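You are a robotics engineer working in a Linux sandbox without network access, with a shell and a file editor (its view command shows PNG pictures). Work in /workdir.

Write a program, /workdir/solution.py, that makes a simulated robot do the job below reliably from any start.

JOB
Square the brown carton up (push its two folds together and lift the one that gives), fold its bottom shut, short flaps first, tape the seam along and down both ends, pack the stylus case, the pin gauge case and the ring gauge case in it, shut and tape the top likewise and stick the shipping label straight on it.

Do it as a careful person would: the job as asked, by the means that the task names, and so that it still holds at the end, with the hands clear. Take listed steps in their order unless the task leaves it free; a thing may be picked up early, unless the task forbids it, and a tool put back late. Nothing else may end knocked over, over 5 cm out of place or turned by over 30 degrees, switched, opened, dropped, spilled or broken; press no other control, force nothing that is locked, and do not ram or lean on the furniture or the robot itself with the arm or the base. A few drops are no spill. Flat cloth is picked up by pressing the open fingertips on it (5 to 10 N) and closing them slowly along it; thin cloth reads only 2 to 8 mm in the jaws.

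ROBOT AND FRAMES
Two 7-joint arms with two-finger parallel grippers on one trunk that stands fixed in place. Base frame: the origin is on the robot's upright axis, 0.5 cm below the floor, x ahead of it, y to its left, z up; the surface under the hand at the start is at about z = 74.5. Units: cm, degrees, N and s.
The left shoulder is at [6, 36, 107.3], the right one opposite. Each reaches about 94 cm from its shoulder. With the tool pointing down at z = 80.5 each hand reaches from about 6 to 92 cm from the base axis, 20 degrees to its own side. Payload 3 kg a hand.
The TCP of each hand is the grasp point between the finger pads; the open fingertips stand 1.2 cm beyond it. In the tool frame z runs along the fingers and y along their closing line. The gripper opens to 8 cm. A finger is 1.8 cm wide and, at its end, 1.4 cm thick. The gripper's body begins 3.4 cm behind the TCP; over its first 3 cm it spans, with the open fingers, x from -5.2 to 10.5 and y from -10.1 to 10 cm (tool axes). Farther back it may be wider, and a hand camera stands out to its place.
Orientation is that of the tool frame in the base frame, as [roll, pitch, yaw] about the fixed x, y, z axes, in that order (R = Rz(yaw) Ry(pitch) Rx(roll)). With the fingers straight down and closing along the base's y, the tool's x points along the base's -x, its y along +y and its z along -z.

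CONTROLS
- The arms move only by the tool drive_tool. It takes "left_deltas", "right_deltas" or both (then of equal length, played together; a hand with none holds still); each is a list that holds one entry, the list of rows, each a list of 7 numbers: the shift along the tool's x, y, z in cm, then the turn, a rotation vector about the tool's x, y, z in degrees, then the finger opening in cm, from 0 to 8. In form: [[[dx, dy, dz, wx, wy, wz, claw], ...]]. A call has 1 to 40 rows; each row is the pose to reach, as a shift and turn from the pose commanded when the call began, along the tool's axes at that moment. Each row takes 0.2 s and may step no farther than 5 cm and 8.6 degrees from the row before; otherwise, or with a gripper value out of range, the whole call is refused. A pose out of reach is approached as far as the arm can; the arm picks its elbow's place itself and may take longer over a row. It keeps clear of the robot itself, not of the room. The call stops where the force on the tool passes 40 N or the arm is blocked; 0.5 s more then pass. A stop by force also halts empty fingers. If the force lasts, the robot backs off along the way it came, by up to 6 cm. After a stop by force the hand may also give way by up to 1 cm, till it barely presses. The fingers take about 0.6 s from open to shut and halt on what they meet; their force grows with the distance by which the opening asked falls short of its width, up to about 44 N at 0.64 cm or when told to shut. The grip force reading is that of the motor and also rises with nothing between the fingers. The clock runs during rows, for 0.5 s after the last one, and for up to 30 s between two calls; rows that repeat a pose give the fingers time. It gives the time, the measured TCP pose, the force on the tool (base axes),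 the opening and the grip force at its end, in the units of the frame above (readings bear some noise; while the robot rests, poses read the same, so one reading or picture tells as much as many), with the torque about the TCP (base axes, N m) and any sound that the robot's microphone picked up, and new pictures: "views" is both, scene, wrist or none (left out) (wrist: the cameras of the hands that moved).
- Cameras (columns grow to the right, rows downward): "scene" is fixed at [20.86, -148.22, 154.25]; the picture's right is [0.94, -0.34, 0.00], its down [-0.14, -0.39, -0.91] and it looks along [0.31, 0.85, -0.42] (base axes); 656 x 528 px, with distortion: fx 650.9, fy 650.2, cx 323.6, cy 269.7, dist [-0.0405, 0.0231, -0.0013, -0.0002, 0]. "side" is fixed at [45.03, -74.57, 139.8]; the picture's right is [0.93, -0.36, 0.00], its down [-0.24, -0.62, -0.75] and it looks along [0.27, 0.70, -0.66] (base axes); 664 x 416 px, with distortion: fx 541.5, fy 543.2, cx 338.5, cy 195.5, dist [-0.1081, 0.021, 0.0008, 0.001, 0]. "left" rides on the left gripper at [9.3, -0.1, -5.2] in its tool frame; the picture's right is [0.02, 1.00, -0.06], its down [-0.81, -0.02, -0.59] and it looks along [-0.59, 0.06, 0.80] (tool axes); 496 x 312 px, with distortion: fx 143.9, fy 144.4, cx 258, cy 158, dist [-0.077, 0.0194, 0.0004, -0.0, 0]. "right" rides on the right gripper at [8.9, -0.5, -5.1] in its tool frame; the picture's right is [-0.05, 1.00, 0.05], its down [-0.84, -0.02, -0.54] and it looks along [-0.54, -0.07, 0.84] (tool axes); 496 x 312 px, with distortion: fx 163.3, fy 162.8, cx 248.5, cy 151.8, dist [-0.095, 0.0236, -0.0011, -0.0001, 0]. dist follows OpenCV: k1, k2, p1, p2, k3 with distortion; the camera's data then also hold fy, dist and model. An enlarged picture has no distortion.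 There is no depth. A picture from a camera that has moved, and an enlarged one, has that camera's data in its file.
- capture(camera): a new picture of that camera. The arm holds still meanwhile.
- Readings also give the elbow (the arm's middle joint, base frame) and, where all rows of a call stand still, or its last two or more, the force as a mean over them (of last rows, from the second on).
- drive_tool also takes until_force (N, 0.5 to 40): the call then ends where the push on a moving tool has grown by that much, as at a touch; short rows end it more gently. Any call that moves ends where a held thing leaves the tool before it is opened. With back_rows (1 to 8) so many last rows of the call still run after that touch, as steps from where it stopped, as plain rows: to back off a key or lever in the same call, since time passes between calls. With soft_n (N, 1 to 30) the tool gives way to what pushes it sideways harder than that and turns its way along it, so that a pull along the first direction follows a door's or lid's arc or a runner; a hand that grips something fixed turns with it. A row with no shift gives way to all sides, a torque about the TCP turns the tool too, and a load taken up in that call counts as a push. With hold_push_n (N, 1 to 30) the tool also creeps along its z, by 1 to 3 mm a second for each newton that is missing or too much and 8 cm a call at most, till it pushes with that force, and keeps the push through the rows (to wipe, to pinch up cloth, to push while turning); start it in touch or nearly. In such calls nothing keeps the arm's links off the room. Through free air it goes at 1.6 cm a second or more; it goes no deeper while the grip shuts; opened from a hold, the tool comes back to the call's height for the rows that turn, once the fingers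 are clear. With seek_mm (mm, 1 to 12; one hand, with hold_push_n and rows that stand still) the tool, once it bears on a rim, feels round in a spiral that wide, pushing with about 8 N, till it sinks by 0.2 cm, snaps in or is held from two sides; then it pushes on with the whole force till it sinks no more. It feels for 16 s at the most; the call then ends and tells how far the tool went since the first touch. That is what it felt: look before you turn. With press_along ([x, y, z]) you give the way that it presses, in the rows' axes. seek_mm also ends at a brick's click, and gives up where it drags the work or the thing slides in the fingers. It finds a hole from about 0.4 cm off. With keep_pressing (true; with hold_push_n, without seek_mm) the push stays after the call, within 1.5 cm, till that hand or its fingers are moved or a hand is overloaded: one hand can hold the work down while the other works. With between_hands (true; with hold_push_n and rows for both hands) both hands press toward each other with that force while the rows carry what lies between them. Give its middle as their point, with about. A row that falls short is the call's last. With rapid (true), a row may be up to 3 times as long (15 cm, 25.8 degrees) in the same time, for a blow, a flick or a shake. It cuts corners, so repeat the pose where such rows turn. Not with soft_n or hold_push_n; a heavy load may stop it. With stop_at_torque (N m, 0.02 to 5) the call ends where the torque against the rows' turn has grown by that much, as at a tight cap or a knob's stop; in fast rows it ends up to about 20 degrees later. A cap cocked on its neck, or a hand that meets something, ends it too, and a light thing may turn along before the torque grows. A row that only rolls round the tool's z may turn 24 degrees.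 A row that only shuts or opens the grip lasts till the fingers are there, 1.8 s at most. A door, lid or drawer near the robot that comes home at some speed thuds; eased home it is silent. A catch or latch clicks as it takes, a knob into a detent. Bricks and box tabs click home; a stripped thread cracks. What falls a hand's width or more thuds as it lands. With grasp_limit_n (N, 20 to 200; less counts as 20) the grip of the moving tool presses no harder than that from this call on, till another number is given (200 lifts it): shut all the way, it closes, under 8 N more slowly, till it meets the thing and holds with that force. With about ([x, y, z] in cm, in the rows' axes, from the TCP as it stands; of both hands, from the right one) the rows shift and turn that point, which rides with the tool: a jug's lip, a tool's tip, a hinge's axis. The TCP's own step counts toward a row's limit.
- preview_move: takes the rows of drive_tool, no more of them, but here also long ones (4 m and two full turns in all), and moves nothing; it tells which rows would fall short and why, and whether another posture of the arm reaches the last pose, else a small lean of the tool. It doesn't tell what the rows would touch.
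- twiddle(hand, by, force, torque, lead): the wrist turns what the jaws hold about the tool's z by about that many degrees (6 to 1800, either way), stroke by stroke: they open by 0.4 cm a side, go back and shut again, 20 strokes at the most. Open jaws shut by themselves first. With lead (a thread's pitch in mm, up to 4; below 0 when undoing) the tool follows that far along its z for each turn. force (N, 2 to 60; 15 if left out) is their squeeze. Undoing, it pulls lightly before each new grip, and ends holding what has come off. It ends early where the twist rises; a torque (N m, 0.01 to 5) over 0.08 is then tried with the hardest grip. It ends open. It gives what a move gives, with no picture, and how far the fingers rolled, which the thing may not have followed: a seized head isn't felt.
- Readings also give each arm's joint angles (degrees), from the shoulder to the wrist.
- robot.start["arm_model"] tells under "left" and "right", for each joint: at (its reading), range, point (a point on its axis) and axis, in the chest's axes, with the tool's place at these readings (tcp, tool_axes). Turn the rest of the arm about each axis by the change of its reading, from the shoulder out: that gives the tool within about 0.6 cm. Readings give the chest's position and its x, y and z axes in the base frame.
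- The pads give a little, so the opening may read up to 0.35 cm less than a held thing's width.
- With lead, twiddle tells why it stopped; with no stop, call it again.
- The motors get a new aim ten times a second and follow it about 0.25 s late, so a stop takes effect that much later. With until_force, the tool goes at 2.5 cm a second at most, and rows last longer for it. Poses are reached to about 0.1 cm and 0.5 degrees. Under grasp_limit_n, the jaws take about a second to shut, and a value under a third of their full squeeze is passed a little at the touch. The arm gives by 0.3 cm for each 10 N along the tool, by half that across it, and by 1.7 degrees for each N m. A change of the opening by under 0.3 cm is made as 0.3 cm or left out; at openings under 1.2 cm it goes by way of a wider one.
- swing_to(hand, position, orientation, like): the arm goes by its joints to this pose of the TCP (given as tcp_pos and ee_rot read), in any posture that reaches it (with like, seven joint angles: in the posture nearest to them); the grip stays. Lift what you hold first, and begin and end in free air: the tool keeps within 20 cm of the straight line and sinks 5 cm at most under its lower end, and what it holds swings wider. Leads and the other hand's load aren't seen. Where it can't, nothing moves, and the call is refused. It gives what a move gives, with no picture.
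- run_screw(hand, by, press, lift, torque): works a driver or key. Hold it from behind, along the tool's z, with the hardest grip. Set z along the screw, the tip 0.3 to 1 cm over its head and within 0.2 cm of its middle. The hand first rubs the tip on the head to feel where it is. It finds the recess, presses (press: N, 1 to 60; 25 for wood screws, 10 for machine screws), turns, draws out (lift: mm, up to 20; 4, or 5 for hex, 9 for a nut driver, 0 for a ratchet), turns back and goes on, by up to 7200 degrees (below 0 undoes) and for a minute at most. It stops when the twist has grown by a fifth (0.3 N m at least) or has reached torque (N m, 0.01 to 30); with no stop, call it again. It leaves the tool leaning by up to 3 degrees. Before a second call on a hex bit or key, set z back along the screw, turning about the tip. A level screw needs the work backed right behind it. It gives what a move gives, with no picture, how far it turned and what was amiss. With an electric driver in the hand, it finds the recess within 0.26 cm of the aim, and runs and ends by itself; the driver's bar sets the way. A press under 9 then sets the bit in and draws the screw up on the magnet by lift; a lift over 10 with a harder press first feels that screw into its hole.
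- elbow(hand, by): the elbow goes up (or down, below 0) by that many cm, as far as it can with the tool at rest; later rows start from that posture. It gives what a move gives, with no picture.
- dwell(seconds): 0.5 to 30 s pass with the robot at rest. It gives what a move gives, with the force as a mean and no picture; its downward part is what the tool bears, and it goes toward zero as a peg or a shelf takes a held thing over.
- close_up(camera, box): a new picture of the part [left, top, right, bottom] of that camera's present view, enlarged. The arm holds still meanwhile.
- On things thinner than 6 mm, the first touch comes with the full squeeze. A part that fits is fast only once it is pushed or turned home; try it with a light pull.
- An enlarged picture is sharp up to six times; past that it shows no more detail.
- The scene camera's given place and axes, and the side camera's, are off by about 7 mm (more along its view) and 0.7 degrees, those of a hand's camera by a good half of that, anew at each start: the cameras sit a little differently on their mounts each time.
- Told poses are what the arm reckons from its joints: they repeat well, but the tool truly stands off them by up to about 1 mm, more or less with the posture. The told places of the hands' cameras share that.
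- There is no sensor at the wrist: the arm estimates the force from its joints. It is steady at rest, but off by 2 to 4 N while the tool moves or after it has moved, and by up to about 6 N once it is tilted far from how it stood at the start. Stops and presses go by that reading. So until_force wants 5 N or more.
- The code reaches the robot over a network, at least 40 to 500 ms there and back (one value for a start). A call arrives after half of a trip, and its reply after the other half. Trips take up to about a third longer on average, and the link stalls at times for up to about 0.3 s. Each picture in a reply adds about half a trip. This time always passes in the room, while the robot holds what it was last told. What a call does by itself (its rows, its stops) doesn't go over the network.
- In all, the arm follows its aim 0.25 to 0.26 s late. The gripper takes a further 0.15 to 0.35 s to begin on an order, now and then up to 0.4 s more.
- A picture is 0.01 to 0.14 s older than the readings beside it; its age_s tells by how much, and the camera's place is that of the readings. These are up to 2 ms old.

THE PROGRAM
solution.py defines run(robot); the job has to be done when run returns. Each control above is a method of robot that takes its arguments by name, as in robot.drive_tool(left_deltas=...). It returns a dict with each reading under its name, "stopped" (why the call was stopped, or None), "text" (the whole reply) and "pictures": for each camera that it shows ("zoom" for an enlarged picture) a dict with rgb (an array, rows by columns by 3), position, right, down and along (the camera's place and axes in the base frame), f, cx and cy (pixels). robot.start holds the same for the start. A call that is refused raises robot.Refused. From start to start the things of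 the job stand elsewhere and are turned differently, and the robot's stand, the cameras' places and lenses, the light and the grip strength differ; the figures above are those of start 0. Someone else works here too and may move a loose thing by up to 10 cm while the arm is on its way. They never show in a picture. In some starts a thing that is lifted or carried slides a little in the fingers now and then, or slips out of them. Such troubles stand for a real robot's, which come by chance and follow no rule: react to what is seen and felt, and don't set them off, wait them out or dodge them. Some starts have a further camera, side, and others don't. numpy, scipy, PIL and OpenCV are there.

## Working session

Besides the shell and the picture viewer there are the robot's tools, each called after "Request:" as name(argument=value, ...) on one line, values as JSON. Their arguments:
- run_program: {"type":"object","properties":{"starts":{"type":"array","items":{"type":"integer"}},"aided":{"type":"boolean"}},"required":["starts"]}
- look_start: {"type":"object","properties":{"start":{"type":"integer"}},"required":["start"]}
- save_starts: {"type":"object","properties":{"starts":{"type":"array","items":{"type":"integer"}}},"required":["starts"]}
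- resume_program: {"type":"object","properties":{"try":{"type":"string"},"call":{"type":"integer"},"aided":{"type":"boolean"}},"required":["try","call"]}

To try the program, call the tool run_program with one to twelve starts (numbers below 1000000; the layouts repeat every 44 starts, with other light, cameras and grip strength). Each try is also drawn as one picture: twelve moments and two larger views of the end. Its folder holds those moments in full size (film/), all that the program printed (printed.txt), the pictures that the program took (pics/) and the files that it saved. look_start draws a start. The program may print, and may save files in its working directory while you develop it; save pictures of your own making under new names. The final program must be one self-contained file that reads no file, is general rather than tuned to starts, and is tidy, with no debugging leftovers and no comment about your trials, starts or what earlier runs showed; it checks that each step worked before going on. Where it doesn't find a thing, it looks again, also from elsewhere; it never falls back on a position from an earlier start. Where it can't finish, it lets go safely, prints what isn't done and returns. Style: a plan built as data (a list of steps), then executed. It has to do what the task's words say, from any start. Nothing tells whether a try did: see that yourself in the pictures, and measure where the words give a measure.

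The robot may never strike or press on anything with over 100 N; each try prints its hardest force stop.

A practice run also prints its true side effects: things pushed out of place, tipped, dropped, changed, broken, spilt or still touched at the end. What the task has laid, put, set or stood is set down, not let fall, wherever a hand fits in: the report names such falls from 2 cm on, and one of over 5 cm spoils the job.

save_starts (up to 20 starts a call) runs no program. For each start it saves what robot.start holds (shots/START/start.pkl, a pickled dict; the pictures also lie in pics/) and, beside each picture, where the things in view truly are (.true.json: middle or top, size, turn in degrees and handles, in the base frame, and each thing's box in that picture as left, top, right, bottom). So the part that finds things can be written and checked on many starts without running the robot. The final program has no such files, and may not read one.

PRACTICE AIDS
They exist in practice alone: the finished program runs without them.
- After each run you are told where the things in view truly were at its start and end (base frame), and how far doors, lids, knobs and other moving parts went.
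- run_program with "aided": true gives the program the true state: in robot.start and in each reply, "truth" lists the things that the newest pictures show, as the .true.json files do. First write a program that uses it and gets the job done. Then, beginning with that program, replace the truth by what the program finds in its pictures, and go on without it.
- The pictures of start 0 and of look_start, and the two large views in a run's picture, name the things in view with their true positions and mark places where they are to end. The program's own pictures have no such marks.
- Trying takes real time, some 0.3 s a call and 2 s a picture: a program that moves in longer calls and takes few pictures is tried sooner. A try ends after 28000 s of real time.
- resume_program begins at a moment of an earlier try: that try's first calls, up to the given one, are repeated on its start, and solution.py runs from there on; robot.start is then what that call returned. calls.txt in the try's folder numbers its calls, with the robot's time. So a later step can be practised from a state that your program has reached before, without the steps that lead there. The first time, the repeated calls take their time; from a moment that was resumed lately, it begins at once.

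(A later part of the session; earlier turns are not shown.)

```bash
cd /workdir && python3 -c "
import json,pickle,glob
import numpy as np
for i in range(20):
    T={}
    for f in glob.glob(f'shots/{i}/pics/*.true.json'):
        d=json.load(open(f))
        for k,v in d.items():
            if isinstance(v,list):
                for x in v: T[x['name']]=x
    s=pickle.load(open(f'shots/{i}/start.pkl','rb'))
    print(i,list(s['pictures']),s['left_tcp_pos'],s['right_tcp_pos'],s['pictures']['scene']['position'])
    for n,x in T.items():
        if 'flap' in n or 'wall' in n: continue
        print('    ',n,x.get('centre',x.get('top')),x.get('size'),x.get('yaw'),x.get('tilt'))
" | head -150
python3 -c "
from PIL import Image
import pickle
ims=[Image.fromarray(pickle.load(open(f'/workdir/shots/{i}/start.pkl','rb'))['pictures']['scene']['rgb']) for i in range(9)]
W=Image.new('RGB',(656*3,528*3))
for i,m in enumerate(ims): W.paste(m,(656*(i%3),528*(i//3))); print(m.size)
W.save('/tmp/m.png')
"; python3 -c "import mujoco" ; python3 -c "import matplotlib"; python3 -c "import torch"; python3 -c "import numba"; which gcc g++ cc
```

```text
0 ['scene', 'right', 'left', 'side'] [57.51, 16.93, 107.05] [61.62, -27.41, 104.38] [  20.86 -148.22  154.25]
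     brown carton [69.4, -16.6, 74.6] [20.6, 9.7, 0.4] -71.0 0
     stylus case [83.3, -0.6, 75.8] [11.6, 3.4, 2.7] 105.0 0
     brown carton inside [65.4, -18.0, 81.5] [19.4, 12.2] -71.0 None
     pin gauge case [67.5, -1.1, 76.1] [9.0, 4.8, 3.2] 20.0 0
     ring gauge case [55.2, 7.1, 76.2] [5.7, 5.7, 3.4] 108.0 0
     shipping label [76.4, 17.5, 82.0] [7.6, 11.4, 0.0] -68.0 0
     yellow lead plug [59.7, 33.8, 75.2] [1.6, 1.4, 5.5] 175.0 90
     label feeder [78.8, 18.5, 78.2] [12.0, 11.8, 7.5] -68.0 0
1 ['scene', 'right', 'left', 'side'] [56.04, 38.9, 101.1] [62.84, -11.63, 105.69] [ 23.95 -64.38 104.6 ]
     stylus case [55.9, 24.4, 75.4] [11.6, 3.4, 2.8] 127.0 0
     brown carton inside [61.3, 3.8, 80.9] [18.2, 11.9] -160.0 None
     pin gauge case [79.9, 12.8, 75.6] [9.0, 4.8, 3.2] 36.0 0
     ring gauge case [67.4, 29.4, 75.7] [5.7, 5.7, 3.4] -129.0 0
     shipping label [76.0, 38.6, 81.5] [7.6, 11.4, 0.0] -48.0 0
     label feeder [77.9, 40.3, 77.8] [12.0, 11.8, 7.5] -48.0 0
     red tape gun [75.2, -26.1, 76.9] [30.7, 12.5, 5.8] 39.0 0
     yellow lead plug [48.3, 62.8, 74.7] [1.6, 1.4, 5.5] 134.0 90
2 ['scene', 'right', 'left', 'side'] [51.88, 23.55, 107.66] [53.49, -30.4, 107.84] [  5.38  90.41 125.21]
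     brown carton [64.6, -13.0, 75.0] [19.7, 10.1, 0.4] -87.0 0
     stylus case [64.8, 15.0, 76.2] [11.5, 3.4, 2.7] -15.0 0
     brown carton inside [60.2, -13.2, 82.4] [18.5, 13.2] -87.0 None
     pin gauge case [62.2, 3.1, 76.4] [8.9, 4.7, 3.1] -134.0 0
     ring gauge case [76.2, 5.6, 76.5] [5.7, 5.7, 3.4] -95.0 0
     shipping label [86.7, 12.5, 82.4] [7.6, 11.4, 0.0] -100.0 0
3 ['scene', 'right', 'left', 'side'] [63.3, 29.07, 106.68] [51.9, -11.3, 100.71] [ 40.89 -79.89 108.32]
     brown carton [58.8, -8.5, 74.4] [19.2, 9.5, 0.4] 116.0 0
     stylus case [60.1, 24.7, 75.5] [10.4, 3.0, 2.4] -117.0 0
     brown carton inside [62.6, -6.6, 81.7] [18.1, 13.0] 116.0 None
     pin gauge case [52.3, 19.6, 75.7] [8.0, 4.2, 2.8] 112.0 0
     ring gauge case [83.9, 13.7, 75.8] [5.1, 5.1, 3.0] -46.0 0
     shipping label [82.6, 29.8, 81.8] [7.6, 11.4, 0.0] -47.0 0
4 ['scene', 'right', 'left', 'side'] [58.71, 36.94, 106.4] [53.6, -13.0, 103.74] [ 18.14  77.21 110.67]
     stylus case [70.1, 15.6, 74.4] [11.0, 3.2, 2.6] -161.0 0
     brown carton inside [68.1, -6.0, 80.4] [18.8, 12.9] 158.0 None
     pin gauge case [41.8, 9.2, 74.6] [8.5, 4.5, 3.0] 179.0 0
     ring gauge case [56.8, 27.3, 74.7] [5.4, 5.4, 3.2] -55.0 0
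     shipping label [68.1, 29.5, 80.6] [7.6, 11.4, 0.0] -83.0 0
     label feeder [70.7, 29.8, 76.8] [12.0, 11.8, 7.5] -83.0 0
     yellow lead plug [58.4, 46.2, 73.8] [1.6, 1.4, 5.5] -125.0 90
5 ['scene', 'right', 'left', 'side'] [61.41, 25.22, 108.44] [47.9, -20.16, 101.62] [-11.03 129.46 128.53]
     brown carton [61.5, -10.8, 74.6] [18.7, 10.3, 0.4] -91.0 0
     stylus case [66.4, 10.8, 75.6] [10.5, 3.0, 2.5] -105.0 0
     brown carton inside [56.9, -10.7, 82.0] [17.5, 13.3] -91.0 None
     pin gauge case [56.7, 10.5, 75.8] [8.1, 4.3, 2.9] 77.0 0
     ring gauge case [79.6, 9.9, 75.9] [5.1, 5.1, 3.0] 180.0 0
     shipping label [87.5, 18.3, 81.9] [7.6, 11.4, 0.0] -100.0 0
     red tape gun [58.0, -43.9, 77.3] [30.7, 12.5, 5.8] 33.0 0
6 ['scene', 'right', 'left', 'side'] [55.02, 15.68, 105.33] [55.28, -26.98, 105.69] [  2.07 -68.14 111.97]
     brown carton [65.3, -20.4, 74.7] [17.9, 9.4, 0.4] -107.0 0
     stylus case [58.8, -2.0, 75.8] [10.4, 3.0, 2.5] 134.0 0
     brown carton inside [61.4, -19.2, 81.3] [16.7, 11.6] -107.0 None
     pin gauge case [49.5, 13.0, 76.0] [8.1, 4.3, 2.8] 104.0 0
     ring gauge case [73.7, -2.7, 76.1] [5.1, 5.1, 3.0] 135.0 0
     shipping label [77.2, 11.9, 82.1] [7.6, 11.4, 0.0] -93.0 0
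7 ['scene', 'right', 'left', 'side'] [62.41, 11.6, 101.02] [55.88, -35.41, 97.58] [ 33.85 -87.29 115.36]
     brown carton [70.2, -19.6, 74.0] [18.8, 9.2, 0.4] -48.0 0
     stylus case [63.0, -5.4, 75.1] [11.3, 3.3, 2.7] -153.0 0
     brown carton inside [67.2, -22.2, 81.8] [17.6, 14.1] -48.0 None
     pin gauge case [75.6, 0.6, 75.3] [8.7, 4.6, 3.1] -36.0 0
     ring gauge case [54.8, 11.6, 75.4] [5.5, 5.5, 3.3] -3.0 0
     shipping label [79.0, 15.7, 81.3] [7.6, 11.4, 0.0] -68.0 0
     label feeder [81.5, 16.7, 77.5] [12.0, 11.8, 7.5] -68.0 0
     yellow lead plug [68.5, 37.5, 74.5] [1.6, 1.4, 5.5] 163.0 90
8 ['scene', 'right', 'left', 'side'] [50.57, 17.49, 99.83] [57.08, -22.68, 104.86] [  22.9  -144.49  143.28]
     stylus case [74.2, 5.7, 75.1] [11.0, 3.2, 2.6] -172.0 0
     brown carton inside [71.7, -9.3, 81.8] [16.0, 14.1] -85.0 None
     pin gauge case [54.9, -4.2, 75.3] [8.5, 4.5, 3.0] 151.0 0
     ring gauge case [67.1, 12.7, 75.4] [5.4, 5.4, 3.2] 158.0 0
     shipping label [85.3, 17.1, 81.3] [7.6, 11.4, 0.0] -96.0 0
     yellow lead plug [61.6, 38.9, 74.5] [1.6, 1.4, 5.5] -164.0 90
9 ['scene', 'right', 'left', 'side'] [60.04, 24.48, 100.65] [60.24, -24.54, 105.65] [ -4.24  74.58 133.05]
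     brown carton [70.6, -15.0, 73.7] [21.0, 10.2, 0.4] -104.0 0
     stylus case [81.6, 4.7, 74.8] [10.8, 3.1, 2.6] 2.0 0
     brown carton inside [66.2, -13.9, 81.4] [19.8, 13.8] -104.0 None
     pin gauge case [68.9, 0.8, 75.0] [8.4, 4.4, 3.0] -4.0 0
     ring gauge case [67.9, 16.6, 75.1] [5.3, 5.3, 3.1] -130.0 0
     shipping label [83.6, 21.0, 81.1] [7.6, 11.4, 0.0] -98.0 0
     yellow lead plug [60.0, 48.2, 74.3] [1.6, 1.4, 5.5] -157.0 90
     label feeder [86.2, 20.6, 77.3] [12.0, 11.8, 7.5] -98.0 0
10 ['scene', 'right', 'left', 'side'] [58.19, 14.11, 104.77] [60.75, -30.97, 104.1] [ 31.44  67.35 104.29]
     stylus case [90.0, -12.6, 74.8] [10.9, 3.2, 2.6] 179.0 0
     brown carton inside [51.9, -15.5, 81.0] [16.3, 13.0] 177.0 None
     pin gauge case [58.6, 3.2, 75.0] [8.4, 4.5, 3.0] 123.0 0
     ring gauge case [67.1, -3.4, 75.1] [5.3, 5.3, 3.2] 67.0 0
     shipping label [82.1, 12.3, 81.0] [7.6, 11.4, 0.0] -114.0 0
     red tape gun [54.7, -46.3, 76.4] [30.7, 12.5, 5.8] 46.0 0
     carton leaflet [86.3, -38.7, 86.8] [42.0, 19.3, 26.5] -102.0 0
     label feeder [84.5, 11.2, 77.3] [12.0, 11.8, 7.5] -114.0 0
11 ['scene', 'right', 'left', 'side'] [61.09, 18.21, 102.05] [51.93, -21.61, 107.69] [  9.21 -61.24 108.16]
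     stylus case [42.8, 11.6, 75.3] [10.9, 3.2, 2.6] -16.0 0
     brown carton inside [66.9, -11.0, 81.5] [17.0, 12.9] 167.0 None
     pin gauge case [62.7, 3.7, 75.5] [8.4, 4.4, 3.0] 55.0 0
     ring gauge case [57.4, 16.2, 75.6] [5.3, 5.3, 3.2] -8.0 0
     shipping label [79.1, 20.4, 81.6] [7.6, 11.4, 0.0] -67.0 0
     label feeder [81.5, 21.4, 77.8] [12.0, 11.8, 7.5] -67.0 0
     yellow lead plug [57.4, 44.5, 74.7] [1.6, 1.4, 5.5] 152.0 90
12 ['scene', 'right', 'left', 'side'] [61.53, 18.85, 99.4] [45.27, -36.06, 100.25] [ 30.98  67.51 115.82]
     stylus case [65.9, -2.5, 74.4] [11.4, 3.3, 2.7] 18.0 0
     brown carton inside [62.0, -23.7, 80.4] [19.5, 12.8] 166.0 None
     pin gauge case [69.3, 20.4, 74.6] [8.8, 4.7, 3.1] 74.0 0
     ring gauge case [47.6, -0.4, 74.7] [5.6, 5.6, 3.3] -20.0 0
     shipping label [83.6, 8.4, 80.5] [7.6, 11.4, 0.0] -95.0 0
     red tape gun [57.3, -54.5, 75.9] [30.7, 12.5, 5.8] 30.0 0
     label feeder [86.2, 8.1, 76.8] [12.0, 11.8, 7.5] -95.0 0
13 ['scene', 'right', 'left', 'side'] [53.65, 20.04, 101.62] [56.3, -23.4, 105.16] [ 10.89 -63.07 108.79]
     stylus case [46.8, 17.2, 74.7] [10.6, 3.1, 2.5] 68.0 0
     brown carton inside [66.8, -7.2, 81.3] [16.3, 13.8] -105.0 None
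     pin gauge case [63.1, 11.6, 74.9] [8.2, 4.3, 2.9] -57.0 0
     ring gauge case [77.5, 11.3, 75.0] [5.2, 5.2, 3.1] 23.0 0
     shipping label [80.0, 23.4, 80.9] [7.6, 11.4, 0.0] -92.0 0
     label feeder [82.6, 23.3, 77.2] [12.0, 11.8, 7.5] -92.0 0
     red tape gun [69.3, -43.4, 76.3] [30.7, 12.5, 5.8] -14.0 0
14 ['scene', 'right', 'left', 'side'] [44.03, 28.73, 101.65] [68.52, -11.77, 107.43] [  4.56 -85.67 134.58]
     stylus case [64.7, 15.6, 75.8] [10.3, 3.0, 2.4] 17.0 0
     brown carton inside [67.4, 2.2, 82.6] [16.0, 14.2] -80.0 None
     pin gauge case [60.5, 29.4, 76.0] [7.9, 4.2, 2.8] -37.0 0
     ring gauge case [44.8, 21.2, 76.1] [5.0, 5.0, 3.0] -127.0 0
     shipping label [76.5, 26.0, 82.1] [7.6, 11.4, 0.0] -77.0 0
15 ['scene', 'right', 'left', 'side'] [63.59, 17.27, 98.95] [53.2, -21.15, 105.12] [ 68.73 -89.65 121.97]
     brown carton [64.9, -17.4, 74.0] [18.7, 9.1, 0.4] -133.0 0
     stylus case [50.5, -2.0, 75.1] [10.2, 3.0, 2.4] -35.0 0
     brown carton inside [62.0, -14.7, 80.6] [17.5, 11.5] -133.0 None
     pin gauge case [67.5, 15.6, 75.3] [7.9, 4.2, 2.8] 57.0 0
     ring gauge case [66.6, 6.3, 75.4] [5.0, 5.0, 3.0] -123.0 0
     shipping label [86.3, 14.2, 81.4] [7.6, 11.4, 0.0] -117.0 0
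     label feeder [88.7, 13.1, 77.6] [12.0, 11.8, 7.5] -117.0 0
16 ['scene', 'right', 'left', 'side'] [59.44, 34.49, 100.41] [62.9, -16.47, 102.86] [  7.97  54.76 118.14]
     brown carton [72.9, -9.8, 74.7] [19.2, 9.3, 0.4] -176.0 0
     stylus case [53.8, 7.1, 75.7] [10.6, 3.1, 2.5] -9.0 0
     brown carton inside [72.7, -5.8, 82.4] [18.1, 13.8] -176.0 None
     pin gauge case [66.2, 27.3, 75.9] [8.2, 4.3, 2.9] 84.0 0
     ring gauge case [78.8, 11.3, 76.0] [5.2, 5.2, 3.1] 79.0 0
     shipping label [82.6, 28.8, 82.0] [7.6, 11.4, 0.0] -56.0 0
     yellow lead plug [61.4, 52.0, 75.2] [1.6, 1.4, 5.5] -109.0 90
17 ['scene', 'right', 'left', 'side'] [56.17, 13.71, 98.0] [52.75, -25.75, 97.48] [ 59.4  -24.23 173.43]
     brown carton [68.4, -15.3, 74.1] [19.5, 9.2, 0.4] -76.0 0
     stylus case [80.5, 3.4, 75.2] [10.2, 3.0, 2.4] -82.0 0
     brown carton inside [64.5, -16.3, 81.8] [18.3, 13.8] -76.0 None
     pin gauge case [62.0, -1.5, 75.3] [7.9, 4.2, 2.8] 166.0 0
     ring gauge case [61.7, 11.4, 75.4] [5.0, 5.0, 3.0] 7.0 0
     shipping label [88.2, 16.2, 81.5] [7.6, 11.4, 0.0] -72.0 0
18 ['scene', 'right', 'left', 'side'] [50.89, 18.17, 101.28] [46.58, -29.44, 108.85] [  39.41 -116.27  139.78]
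     stylus case [51.7, -2.2, 76.1] [11.6, 3.4, 2.7] -75.0 0
     brown carton inside [63.8, -14.6, 82.5] [18.6, 13.6] -148.0 None
     pin gauge case [68.0, 7.1, 76.3] [9.0, 4.7, 3.2] -37.0 0
     ring gauge case [77.4, 5.8, 76.4] [5.7, 5.7, 3.4] -1.0 0
     shipping label [72.4, 17.9, 82.3] [7.6, 11.4, 0.0] -79.0 0
     label feeder [74.9, 18.4, 78.5] [12.0, 11.8, 7.5] -79.0 0
     yellow lead plug [65.3, 37.4, 75.4] [1.6, 1.4, 5.5] -175.0 90
(656, 528)
(656, 528)
(656, 528)
(656, 528)
(656, 528)
(656, 528)
(656, 528)
(656, 528)
(656, 528)Traceback (most recent call last):
  File "<string>", line 1, in <module>
    import matplotlib
ModuleNotFoundError: No module named 'matplotlib'
Traceback (most recent call last):
  File "<string>", line 1, in <module>
    import torch
ModuleNotFoundError: No module named 'torch'
Traceback (most recent call last):
  File "<string>", line 1, in <module>
    import numba
ModuleNotFoundError: No module named 'numba'
which: no gcc in (/usr/local/sbin:/usr/local/bin:/usr/sbin:/usr/bin:/sbin:/bin)
which: no g++ in (/usr/local/sbin:/usr/local/bin:/usr/sbin:/usr/bin:/sbin:/bin)
which: no cc in (/usr/local/sbin:/usr/local/bin:/usr/sbin:/usr/bin:/sbin:/bin)
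```

View /tmp/m.png

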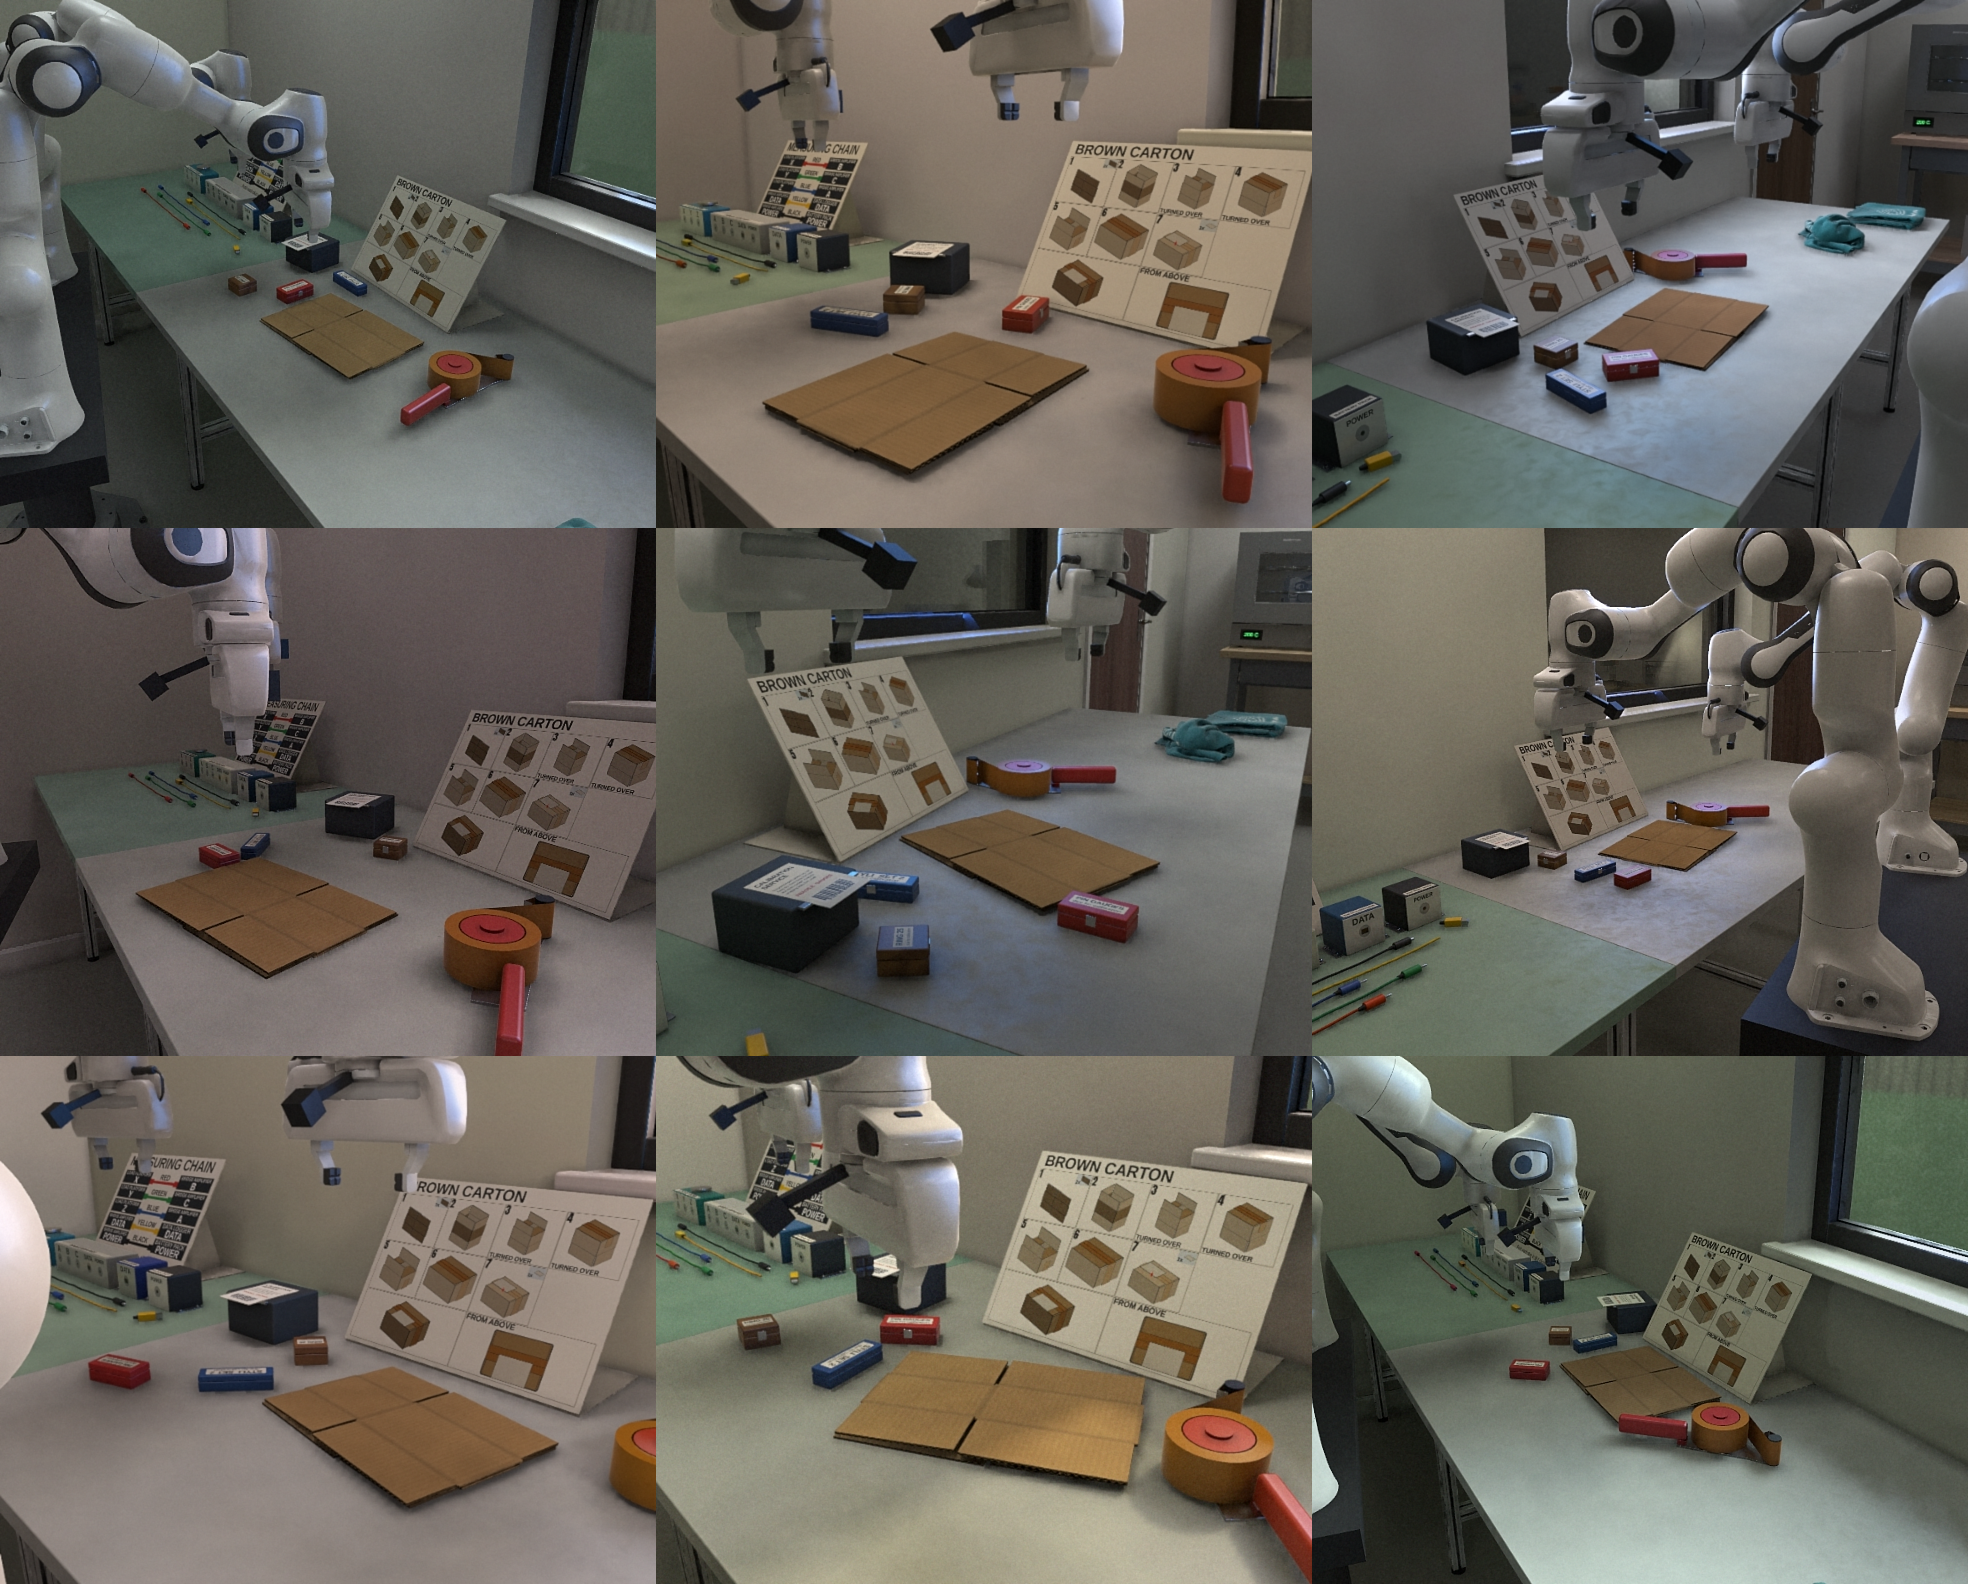

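```bash
cd /workdir && python3 -c "import mujoco; print(mujoco.__version__)"; python3 -c "import numpy,scipy,cv2,PIL; print(numpy.__version__,scipy.__version__,cv2.__version__,PIL.__version__)"
cat > solution.py <<'E'
import numpy as np
def run(robot):
    for t in robot.start.get('truth',[]): print(t)
    print([m for m in dir(robot) if not m.startswith('_')])
    for box in ([380,140,520,260],[500,140,656,260],[380,200,520,330],[490,210,640,340],[470,325,656,510],[220,225,340,310],[250,350,450,480]):
        r=robot.close_up(camera='scene',box=box)
        print(r['text'], {k:(v if k!='rgb' else v.shape) for k,v in r['pictures']['zoom'].items()})
E
```

```text
3.10.0
2.3.5 1.16.1 4.12.0 12.3.0
```

Request:
run_program(starts=[1], aided=true)

```text
start 1: the program ran to its end; ended at 3 s after 7 calls; force stops 0; side effects: none; picture: runs/003_start1/film.png
truly, at the start (base frame, cm): stylus case middle [55.9, 24.4, 75.4], turned 127.0 degrees; brown carton inside top [61.3, 3.8, 80.9], turned -160.0 degrees; pin gauge case middle [79.9, 12.8, 75.6], turned 36.0 degrees; ring gauge case middle [67.4, 29.4, 75.7], turned -129.0 degrees; shipping label middle [76.0, 38.6, 81.5], turned -48.0 degrees; brown carton left top flap middle [68.2, -5.7, 74.8], turned to 0.0 degrees (shut 90.0, open 0.0); brown carton front top flap middle [65.3, -7.2, 74.2], turned to 0.0 degrees (shut 90.0, open 0.0); brown carton back top flap middle [53.1, -11.7, 75.0], turned to 0.0 degrees (shut 90.0, open 0.0); label feeder middle [77.9, 40.3, 77.8], turned -48.0 degrees; brown carton left wall middle [65.6, 1.3, 74.8], turned to 2.0 degrees (shut 90.0, open 0.0); brown carton right top flap middle [50.0, -12.4, 74.4], turned to -0.0 degrees (shut 90.0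, open 0.0); brown carton back wall middle [50.4, -4.3, 75.0], turned to 178.0 degrees (shut 90.0, open 0.0); red tape gun middle [75.2, -26.1, 76.9], turned 39.0 degrees; brown carton right wall middle [47.4, -5.4, 74.4], turned to 2.0 degrees (shut 90.0, open 0.0); yellow lead plug middle [48.3, 62.8, 74.7], turned 134.0 degrees; brown carton left bottom flap middle [63.0, 8.3, 74.8], turned to 0.0 degrees (shut 90.0, open 0.0)
truly, at the end (base frame, cm): brown carton middle [62.6, 0.2, 74.2], turned -160.0 degrees; stylus case middle [55.9, 24.4, 75.4], turned 127.0 degrees; brown carton inside top [61.3, 3.8, 80.9], turned -160.0 degrees; pin gauge case middle [79.9, 12.8, 75.6], turned 36.0 degrees; ring gauge case middle [67.4, 29.4, 75.7], turned -129.0 degrees; shipping label middle [76.0, 38.6, 81.5], turned -48.0 degrees; brown carton left top flap middle [68.2, -5.7, 74.8], turned to 0.0 degrees (shut 90.0, open 0.0); brown carton front top flap middle [65.3, -7.2, 74.2], turned to 0.0 degrees (shut 90.0, open 0.0); brown carton back top flap middle [53.1, -11.7, 75.0], turned to 0.0 degrees (shut 90.0, open 0.0); label feeder middle [77.9, 40.3, 77.8], turned -48.0 degrees; brown carton left wall middle [65.6, 1.3, 74.8], turned to 2.0 degrees (shut 90.0, open 0.0); brown carton right top flap middle [50.0, -12.4, 74.4], turned to -0.0 degrees (shut 90.0, open 0.0); brown carton back wall middle [50.4, -4.3, 75.0], turned to 178.0 degrees (shut 90.0, open 0.0); red tape gun middle [75.2, -26.1, 76.9], turned 39.0 degrees; brown carton right wall middle [47.4, -5.4, 74.4], turned to 2.0 degrees (shut 90.0, open 0.0); yellow lead plug middle [48.3, 62.8, 74.7], turned 134.0 degrees
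truly, parts that move: brown carton left top flap turns from 90 (shut) to 0 (open) degrees: 0 at the start, 0 to 0 on the way, 0 at the end; brown carton front top flap turns from 90 (shut) to 0 (open) degrees: 0 at the start, 0 to 0 on the way, 0 at the end; brown carton back top flap turns from 90 (shut) to 0 (open) degrees: 0 at the start, 0 to 0 on the way, 0 at the end; brown carton left wall turns from 90 (shut) to 0 (open) degrees: 2 at the start, 2 to 2 on the way, 2 at the end; brown carton right top flap turns from 90 (shut) to 0 (open) degrees: -0 at the start, -0 to -0 on the way, -0 at the end; brown carton back wall turns from 90 (shut) to 0 (open) degrees: 178 at the start, 178 to 178 on the way, 178 at the end; brown carton right wall turns from 90 (shut) to 0 (open) degrees: 2 at the start, 2 to 2 on the way, 2 at the end; brown carton left bottom flap turns from 90 (shut) to 0 (open) degrees: 0 at the start, 0 to 0 on the way, 0 at the end
ame': 'yellow lead plug', 'centre': [48.3, 62.8, 74.7], 'size': [1.6, 1.4, 5.5], 'yaw': 134.0, 'tilt': 90, 'foot_top_z': [74.0, 75.4]}
{'name': 'brown carton left bottom flap', 'centre': [63.0, 8.3, 74.8], 'handles': [[60.3, 9.9, 74.9]], 'moves': 'turns', 'axis': [-0.94, -0.35, 0.03], 'pivot': [64.2, 5.1, 74.8], 'now': 0.0, 'shut_open': [90.0, 0.0]}
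['Refused', 'start']
4.34 times; it has an f, cx and cy of its own {'position': array([ 23.95, -64.38, 104.6 ]), 'right': array([ 0.8473, -0.5311,  0.    ]), 'down': array([-0.1176, -0.1877, -0.9752]), 'along': array([ 0.5179,  0.8263, -0.2215]), 'f': 2832.7, 'cx': -235.0, 'cy': 557.6, 'age_s': 0.034, 'rgb': (527, 656, 3)}
3.95 times; it has an f, cx and cy of its own {'position': array([ 23.95, -64.38, 104.6 ]), 'right': array([ 0.8473, -0.5311,  0.    ]), 'down': array([-0.1176, -0.1877, -0.9752]), 'along': array([ 0.5179,  0.8263, -0.2215]), 'f': 2580.5, 'cx': -710.7, 'cy': 536.4, 'age_s': 0.028, 'rgb': (527, 656, 3)}
4.02 times; it has an f, cx and cy of its own {'position': array([ 23.95, -64.38, 104.6 ]), 'right': array([ 0.8473, -0.5311,  0.    ]), 'down': array([-0.1176, -0.1877, -0.9752]), 'along': array([ 0.5179,  0.8263, -0.2215]), 'f': 2624.2, 'cx': -192.4, 'cy': 271.7, 'age_s': 0.03, 'rgb': (527, 656, 3)}
3.95 times; it has an f, cx and cy of its own {'position': array([ 23.95, -64.38, 104.6 ]), 'right': array([ 0.8473, -0.5311,  0.    ]), 'down': array([-0.1176, -0.1877, -0.9752]), 'along': array([ 0.5179,  0.8263, -0.2215]), 'f': 2583.4, 'cx': -655.1, 'cy': 231.0, 'age_s': 0.045, 'rgb': (527, 656, 3)}
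2.70 times; it has an f, cx and cy of its own {'position': array([ 23.95, -64.38, 104.6 ]), 'right': array([ 0.8473, -0.5311,  0.    ]), 'down': array([-0.1176, -0.1877, -0.9752]), 'along': array([ 0.5179,  0.8263, -0.2215]), 'f': 1764.5, 'cx': -295.3, 'cy': -157.5, 'age_s': 0.026, 'rgb': (527, 656, 3)}
5.46 times; it has an f, cx and cy of its own {'position': array([ 23.95, -64.38, 104.6 ]), 'right': array([ 0.8473, -0.5311,  0.    ]), 'down': array([-0.1176, -0.1877, -0.9752]), 'along': array([ 0.5179,  0.8263, -0.2215]), 'f': 3564.1, 'cx': 556.1, 'cy': 260.8, 'age_s': 0.021, 'rgb': (527, 656, 3)}
3.23 times; it has an f, cx and cy of its own {'position': array([ 23.95, -64.38, 104.6 ]), 'right': array([ 0.8473, -0.5311,  0.    ]), 'down': array([-0.1176, -0.1877, -0.9752]), 'along': array([ 0.5179,  0.8263, -0.2215]), 'f': 2111.8, 'cx': 234.3, 'cy': -219.7, 'age_s': 0.026, 'rgb': (527, 656, 3)}
```

```bash
cd /workdir && ls -R runs/003_start1 | head -60; cat runs/003_start1/calls.txt; cat > mont.py <<'E'
#!/usr/bin/env python3
import sys
from PIL import Image, ImageDraw
import os
cols=int(sys.argv[1]); scale=float(sys.argv[2]); fs=sys.argv[3:]
ims=[Image.open(f).convert('RGB') for f in fs]
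ims=[m.resize((int(m.width*scale),int(m.height*scale)),Image.LANCZOS) for m in ims]
w=max(m.width for m in ims);h=max(m.height for m in ims)
W=Image.new('RGB',(w*cols,h*((len(ims)+cols-1)//cols)))
for i,m in enumerate(ims):
    ImageDraw.Draw(m).text((3,3),os.path.basename(fs[i]),fill=(255,255,0))
    W.paste(m,(w*(i%cols),h*(i//cols)))
W.save('/tmp/m.png')
E
chmod +x mont.py; ./mont.py 3 1 $(ls runs/003_start1/pics/*zoom*.png | head -6)
```

```text
runs/003_start1:
calls.txt
film
film.png
pics
printed.txt
solution.py

runs/003_start1/film:
00_0s.png
01_0s.png
02_0s.png
03_0s.png
04_0s.png
05_0s.png
06_3s.png
07_3s.png
08_3s.png
09_3s.png
10_3s.png
11_3s.png

runs/003_start1/pics:
000_left.json
000_left.png
000_right.json
000_right.png
000_scene.json
000_scene.png
000_side.json
000_side.png
001_zoom.json
001_zoom.png
002_zoom.json
002_zoom.png
003_zoom.json
003_zoom.png
004_zoom.json
004_zoom.png
005_zoom.json
005_zoom.png
006_zoom.json
006_zoom.png
007_zoom.json
007_zoom.png
1 0.2 s close_up
2 0.7 s close_up
3 1.2 s close_up
4 1.6 s close_up
5 2.1 s close_up
6 2.5 s close_up
7 3.0 s close_up
```

View /tmp/m.png

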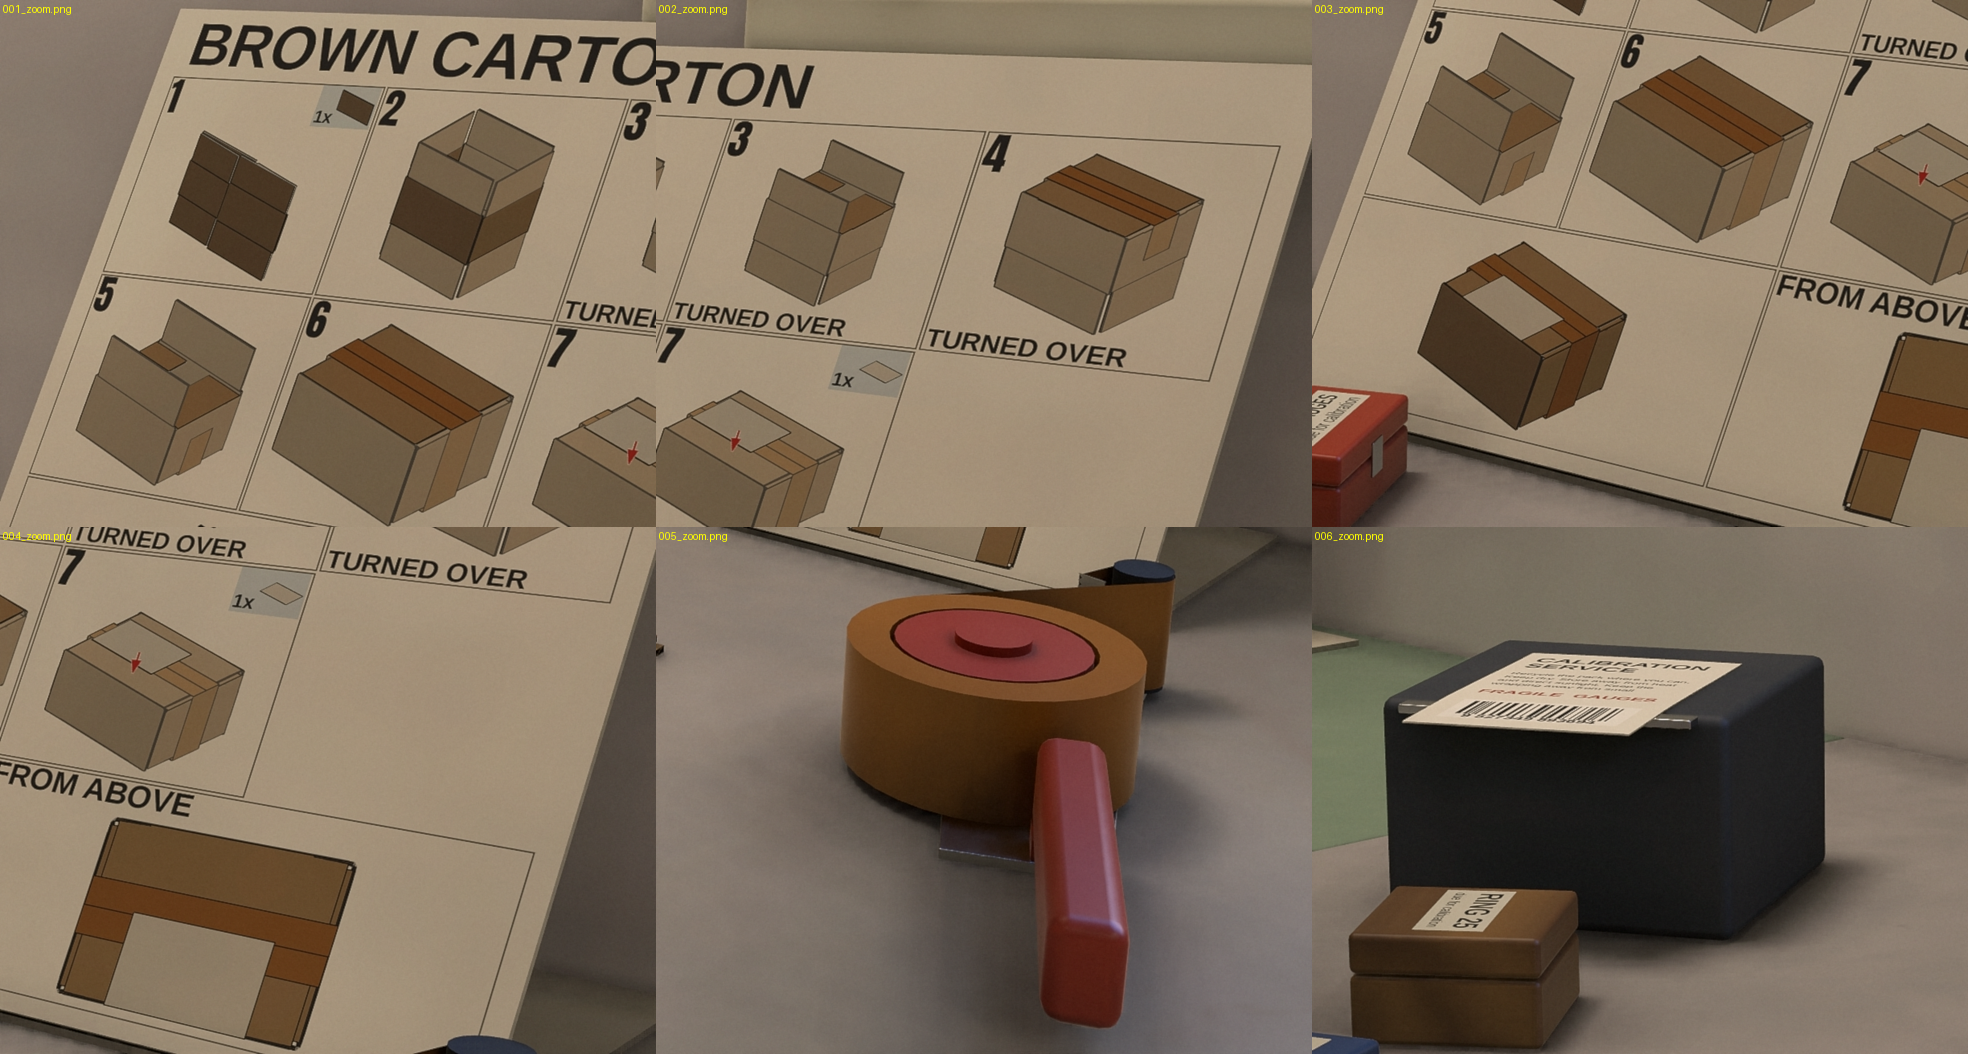

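```bash
mkdir -p /workdir/dev && cd /workdir && cat > dev/lib0.py <<'E'
import numpy as np, cv2, pickle, time
from scipy.spatial.transform import Rotation as Rot
np.set_printoptions(precision=2, suppress=True, linewidth=200)
Z = np.array([0., 0., 1.])
def unit(v):
    v = np.asarray(v, float); return v / np.linalg.norm(v)
def rot(axis, deg): return Rot.from_rotvec(unit(axis) * np.radians(deg)).as_matrix()
def hd(deg): return np.array([np.cos(np.radians(deg)), np.sin(np.radians(deg)), 0.])
def pose(p, R):
    T = np.eye(4); T[:3, :3] = R; T[:3, 3] = p; return T
def axes(z, x):
    z = unit(z); x = np.asarray(x, float); x = unit(x - z * (x @ z))
    return np.column_stack([x, np.cross(z, x), z])
def down(yaw): return axes(-Z, -hd(yaw))
def shifted(T, d): return pose(T[:3, 3] + np.asarray(d, float), T[:3, :3])
def turned(T, c, axis, deg):
    R = rot(axis, deg); return pose(c + R @ (T[:3, 3] - c), R @ T[:3, :3])
def gap(A, B):
    return np.linalg.norm(A[:3, 3] - B[:3, 3]), np.degrees(Rot.from_matrix(A[:3, :3].T @ B[:3, :3]).magnitude())
def blend(A, B, s):
    w = Rot.from_matrix(A[:3, :3].T @ B[:3, :3]).as_rotvec()
    return pose(A[:3, 3] + s * (B[:3, 3] - A[:3, 3]), A[:3, :3] @ Rot.from_rotvec(s * w).as_matrix())

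class Rig:
    def __init__(s, robot):
        s.robot = robot; s.r = robot.start; s.n = 0
        s.aim = {h: s.at(h) for h in ('left', 'right')}
        s.claw = {h: (0. if s.r[h + '_gripper_force'] > 10 else min(8., max(0, s.r[h + '_finger_gap']))) for h in s.aim}
        s.truth = {}; s.note(robot.start)
    def note(s, r):
        s.fresh = {t['name']: t for t in r.get('truth') or []}
        s.truth.update(s.fresh)
    def at(s, h):
        return pose(s.r[h + '_tcp_pos'], Rot.from_euler('xyz', s.r[h + '_ee_rot'], degrees=True).as_matrix())
    def force(s, h): return np.array(s.r[h + '_contact_force'])
    def call(s, name, **kw):
        r = getattr(s.robot, name)(**kw); s.n += 1
        if 'left_tcp_pos' in r: s.r = r
        if r.get('truth'): s.note(r)
        return r
    def extra(s, r):
        skip = ('t:', 'left_', 'right_', 'chest')
        return ' | '.join(l for l in r['text'].split('\n') if l and not l.startswith(skip))
    def play(s, paths, **kw):
        """paths: hand -> list of (pose, claw)"""
        n = max(len(p) for p in paths.values()); i = 0
        paths = {h: list(p) + [p[-1]] * (n - len(p)) for h, p in paths.items()}
        while i < n:
            j = min(n, i + 40)
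            for h, p in paths.items():
                for k in range(i, j):
                    if gap(s.aim[h], p[k][0])[1] > 165: j = k; break
            args = {}
            for h, p in paths.items():
                inv = np.linalg.inv(s.aim[h]); rows = []
                for T, c in p[i:j]:
                    D = inv @ T
                    rows.append([float(v) for v in (*D[:3, 3], *Rot.from_matrix(D[:3, :3]).as_rotvec(degrees=True), c)])
                args[h + '_deltas'] = [rows]
            r = s.call('drive_tool', **args, **kw)
            msg = f"#{s.n} t={r['t']}"
            for h, p in paths.items():
                s.aim[h], s.claw[h] = p[j - 1]
                e = gap(s.aim[h], s.at(h))
                msg += f" {h[0]}:{s.at(h)[:3,3]} e={e[0]:.2f},{e[1]:.1f} F={s.force(h)} g={r[h+'_finger_gap']}"
                if r['stopped'] or e[0] > 1.5 or e[1] > 6 or kw.get('hold_push_n') or kw.get('soft_n'): s.aim[h] = s.at(h)
            print(msg, r['stopped'] or '', s.extra(r))
            if r['stopped']: return r
            i = j
        return r
    def line(s, h, Ts, claw=None, v=4., w=8.):
        out = []; A = s.aim[h]; c = s.claw[h] if claw is None else claw
        for B in (Ts if isinstance(Ts, list) else [Ts]):
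            d, a = gap(A, B); n = max(1, int(np.ceil(max(d / v, a / w))))
            out += [(blend(A, B, (k + 1) / n), c) for k in range(n)]; A = B
        return out
    def go(s, h, Ts, claw=None, v=4., w=8., **kw):
        return s.play({h: s.line(h, Ts, claw, v, w)}, **kw)
    def both(s, L, R, claw=None, v=4., w=8., **kw):
        return s.play({'left': s.line('left', L, claw, v, w), 'right': s.line('right', R, claw, v, w)}, **kw)
    def grip(s, h, c, **kw):
        return s.play({h: [(s.aim[h], c)] * 3}, **kw)
    def swing(s, h, T, like=None):
        kw = {} if like is None else {'like': [float(x) for x in like]}
        r = s.call('swing_to', hand=h, position=[float(x) for x in T[:3, 3]], orientation=[float(x) for x in Rot.from_matrix(T[:3, :3]).as_euler('xyz', degrees=True)], **kw)
        s.aim[h] = s.at(h); print(f'#{s.n} swing', h, gap(T, s.aim[h]), s.q(h), s.extra(r)); return r
    def q(s, h): return np.array(s.r[h + '_joint angles'])
    def snap(s, cam):
        r = s.call('capture', camera=cam); return r['pictures'][cam]
    def zoom(s, cam, box):
        return s.call('close_up', camera=cam, box=[int(b) for b in box])['pictures']['zoom']
    def zoom_at(s, cam, pic, p, radius):
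        c = project(pic, p); d = (np.asarray(p) - pic['position']) @ pic['along']; r = pic['f'] * radius / d
        H, W = pic['rgb'].shape[:2]; ry = min(r, H / 2); rx = ry * W / H
        cx = np.clip(c[0], rx, W - rx); cy = np.clip(c[1], ry, H - ry)
        return s.zoom(cam, [cx - rx, cy - ry, cx + rx, cy + ry])
    def angles(s):
        print('   ', '; '.join(f"{n[13:]}={t['now']}" for n, t in sorted(s.fresh.items()) if 'now' in t),
              {k: s.fresh['brown carton'][k] for k in ('centre', 'yaw', 'tilt')} if 'brown carton' in s.fresh else '')
def project(pic, P):
    d = np.asarray(P, float) - pic['position']
    z = d @ pic['along']; x = d @ pic['right'] / z; y = d @ pic['down'] / z
    if pic.get('dist') is not None:
        k1, k2, p1, p2, k3 = pic['dist']; r2 = x * x + y * y; g = 1 + r2 * (k1 + r2 * (k2 + r2 * k3))
        x, y = x * g + 2 * p1 * x * y + p2 * (r2 + 2 * x * x), y * g + p1 * (r2 + 2 * y * y) + 2 * p2 * x * y
    return np.stack([pic['f'] * x + pic['cx'], pic.get('fy', pic['f']) * y + pic['cy']], -1)
E
cat > ex.sh <<'E'
#!/bin/bash
# usage: ex.sh name  (reads experiment from stdin)
cat > /workdir/dev/$1.py; cat /workdir/dev/lib0.py /workdir/dev/$1.py > /workdir/solution.py; python3 -m py_compile /workdir/solution.py; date
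E
chmod +x ex.sh; ./ex.sh e1 <<'E'
def run(robot):
    g = Rig(robot)
    t = g.truth['red tape gun']; print(t)
    c = np.array(t['centre']); u = hd(t['yaw']); v = np.cross(Z, u)
    def look(target, d, dist, x, rad):
        d = unit(d); Rc = axes(d, x)
        R = Rc @ rot([0, 1, 0], 34)
        p = target - d * dist - R @ np.array([9, 0, -5.1])
        g.go('right', pose(p, R))
        pic = g.snap('right')
        for tt, rr in rad: g.zoom_at('right', pic, tt, rr)
    head = c + 11 * u
    look(c, -Z, 24, v, [(c, 11)])
    look(head, -Z, 20, v, [(head, 5)])
    look(head, -Z - 0.6 * v, 22, v, [(head, 5)])
    look(head, -Z - 1.2 * v, 26, v, [(head, 5), (c, 10)])
    g.go('right', pose(c + 25 * Z, down(20)))
    look(head, -Z + 1.2 * v + 0.3*u, 26, -v - 0.5*u, [(head, 5), (c, 10)])
    print(g.truth['red tape gun'])
    print(g.r['text'])
    print(g.truth.keys())
E
```

```text
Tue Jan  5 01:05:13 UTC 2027
```

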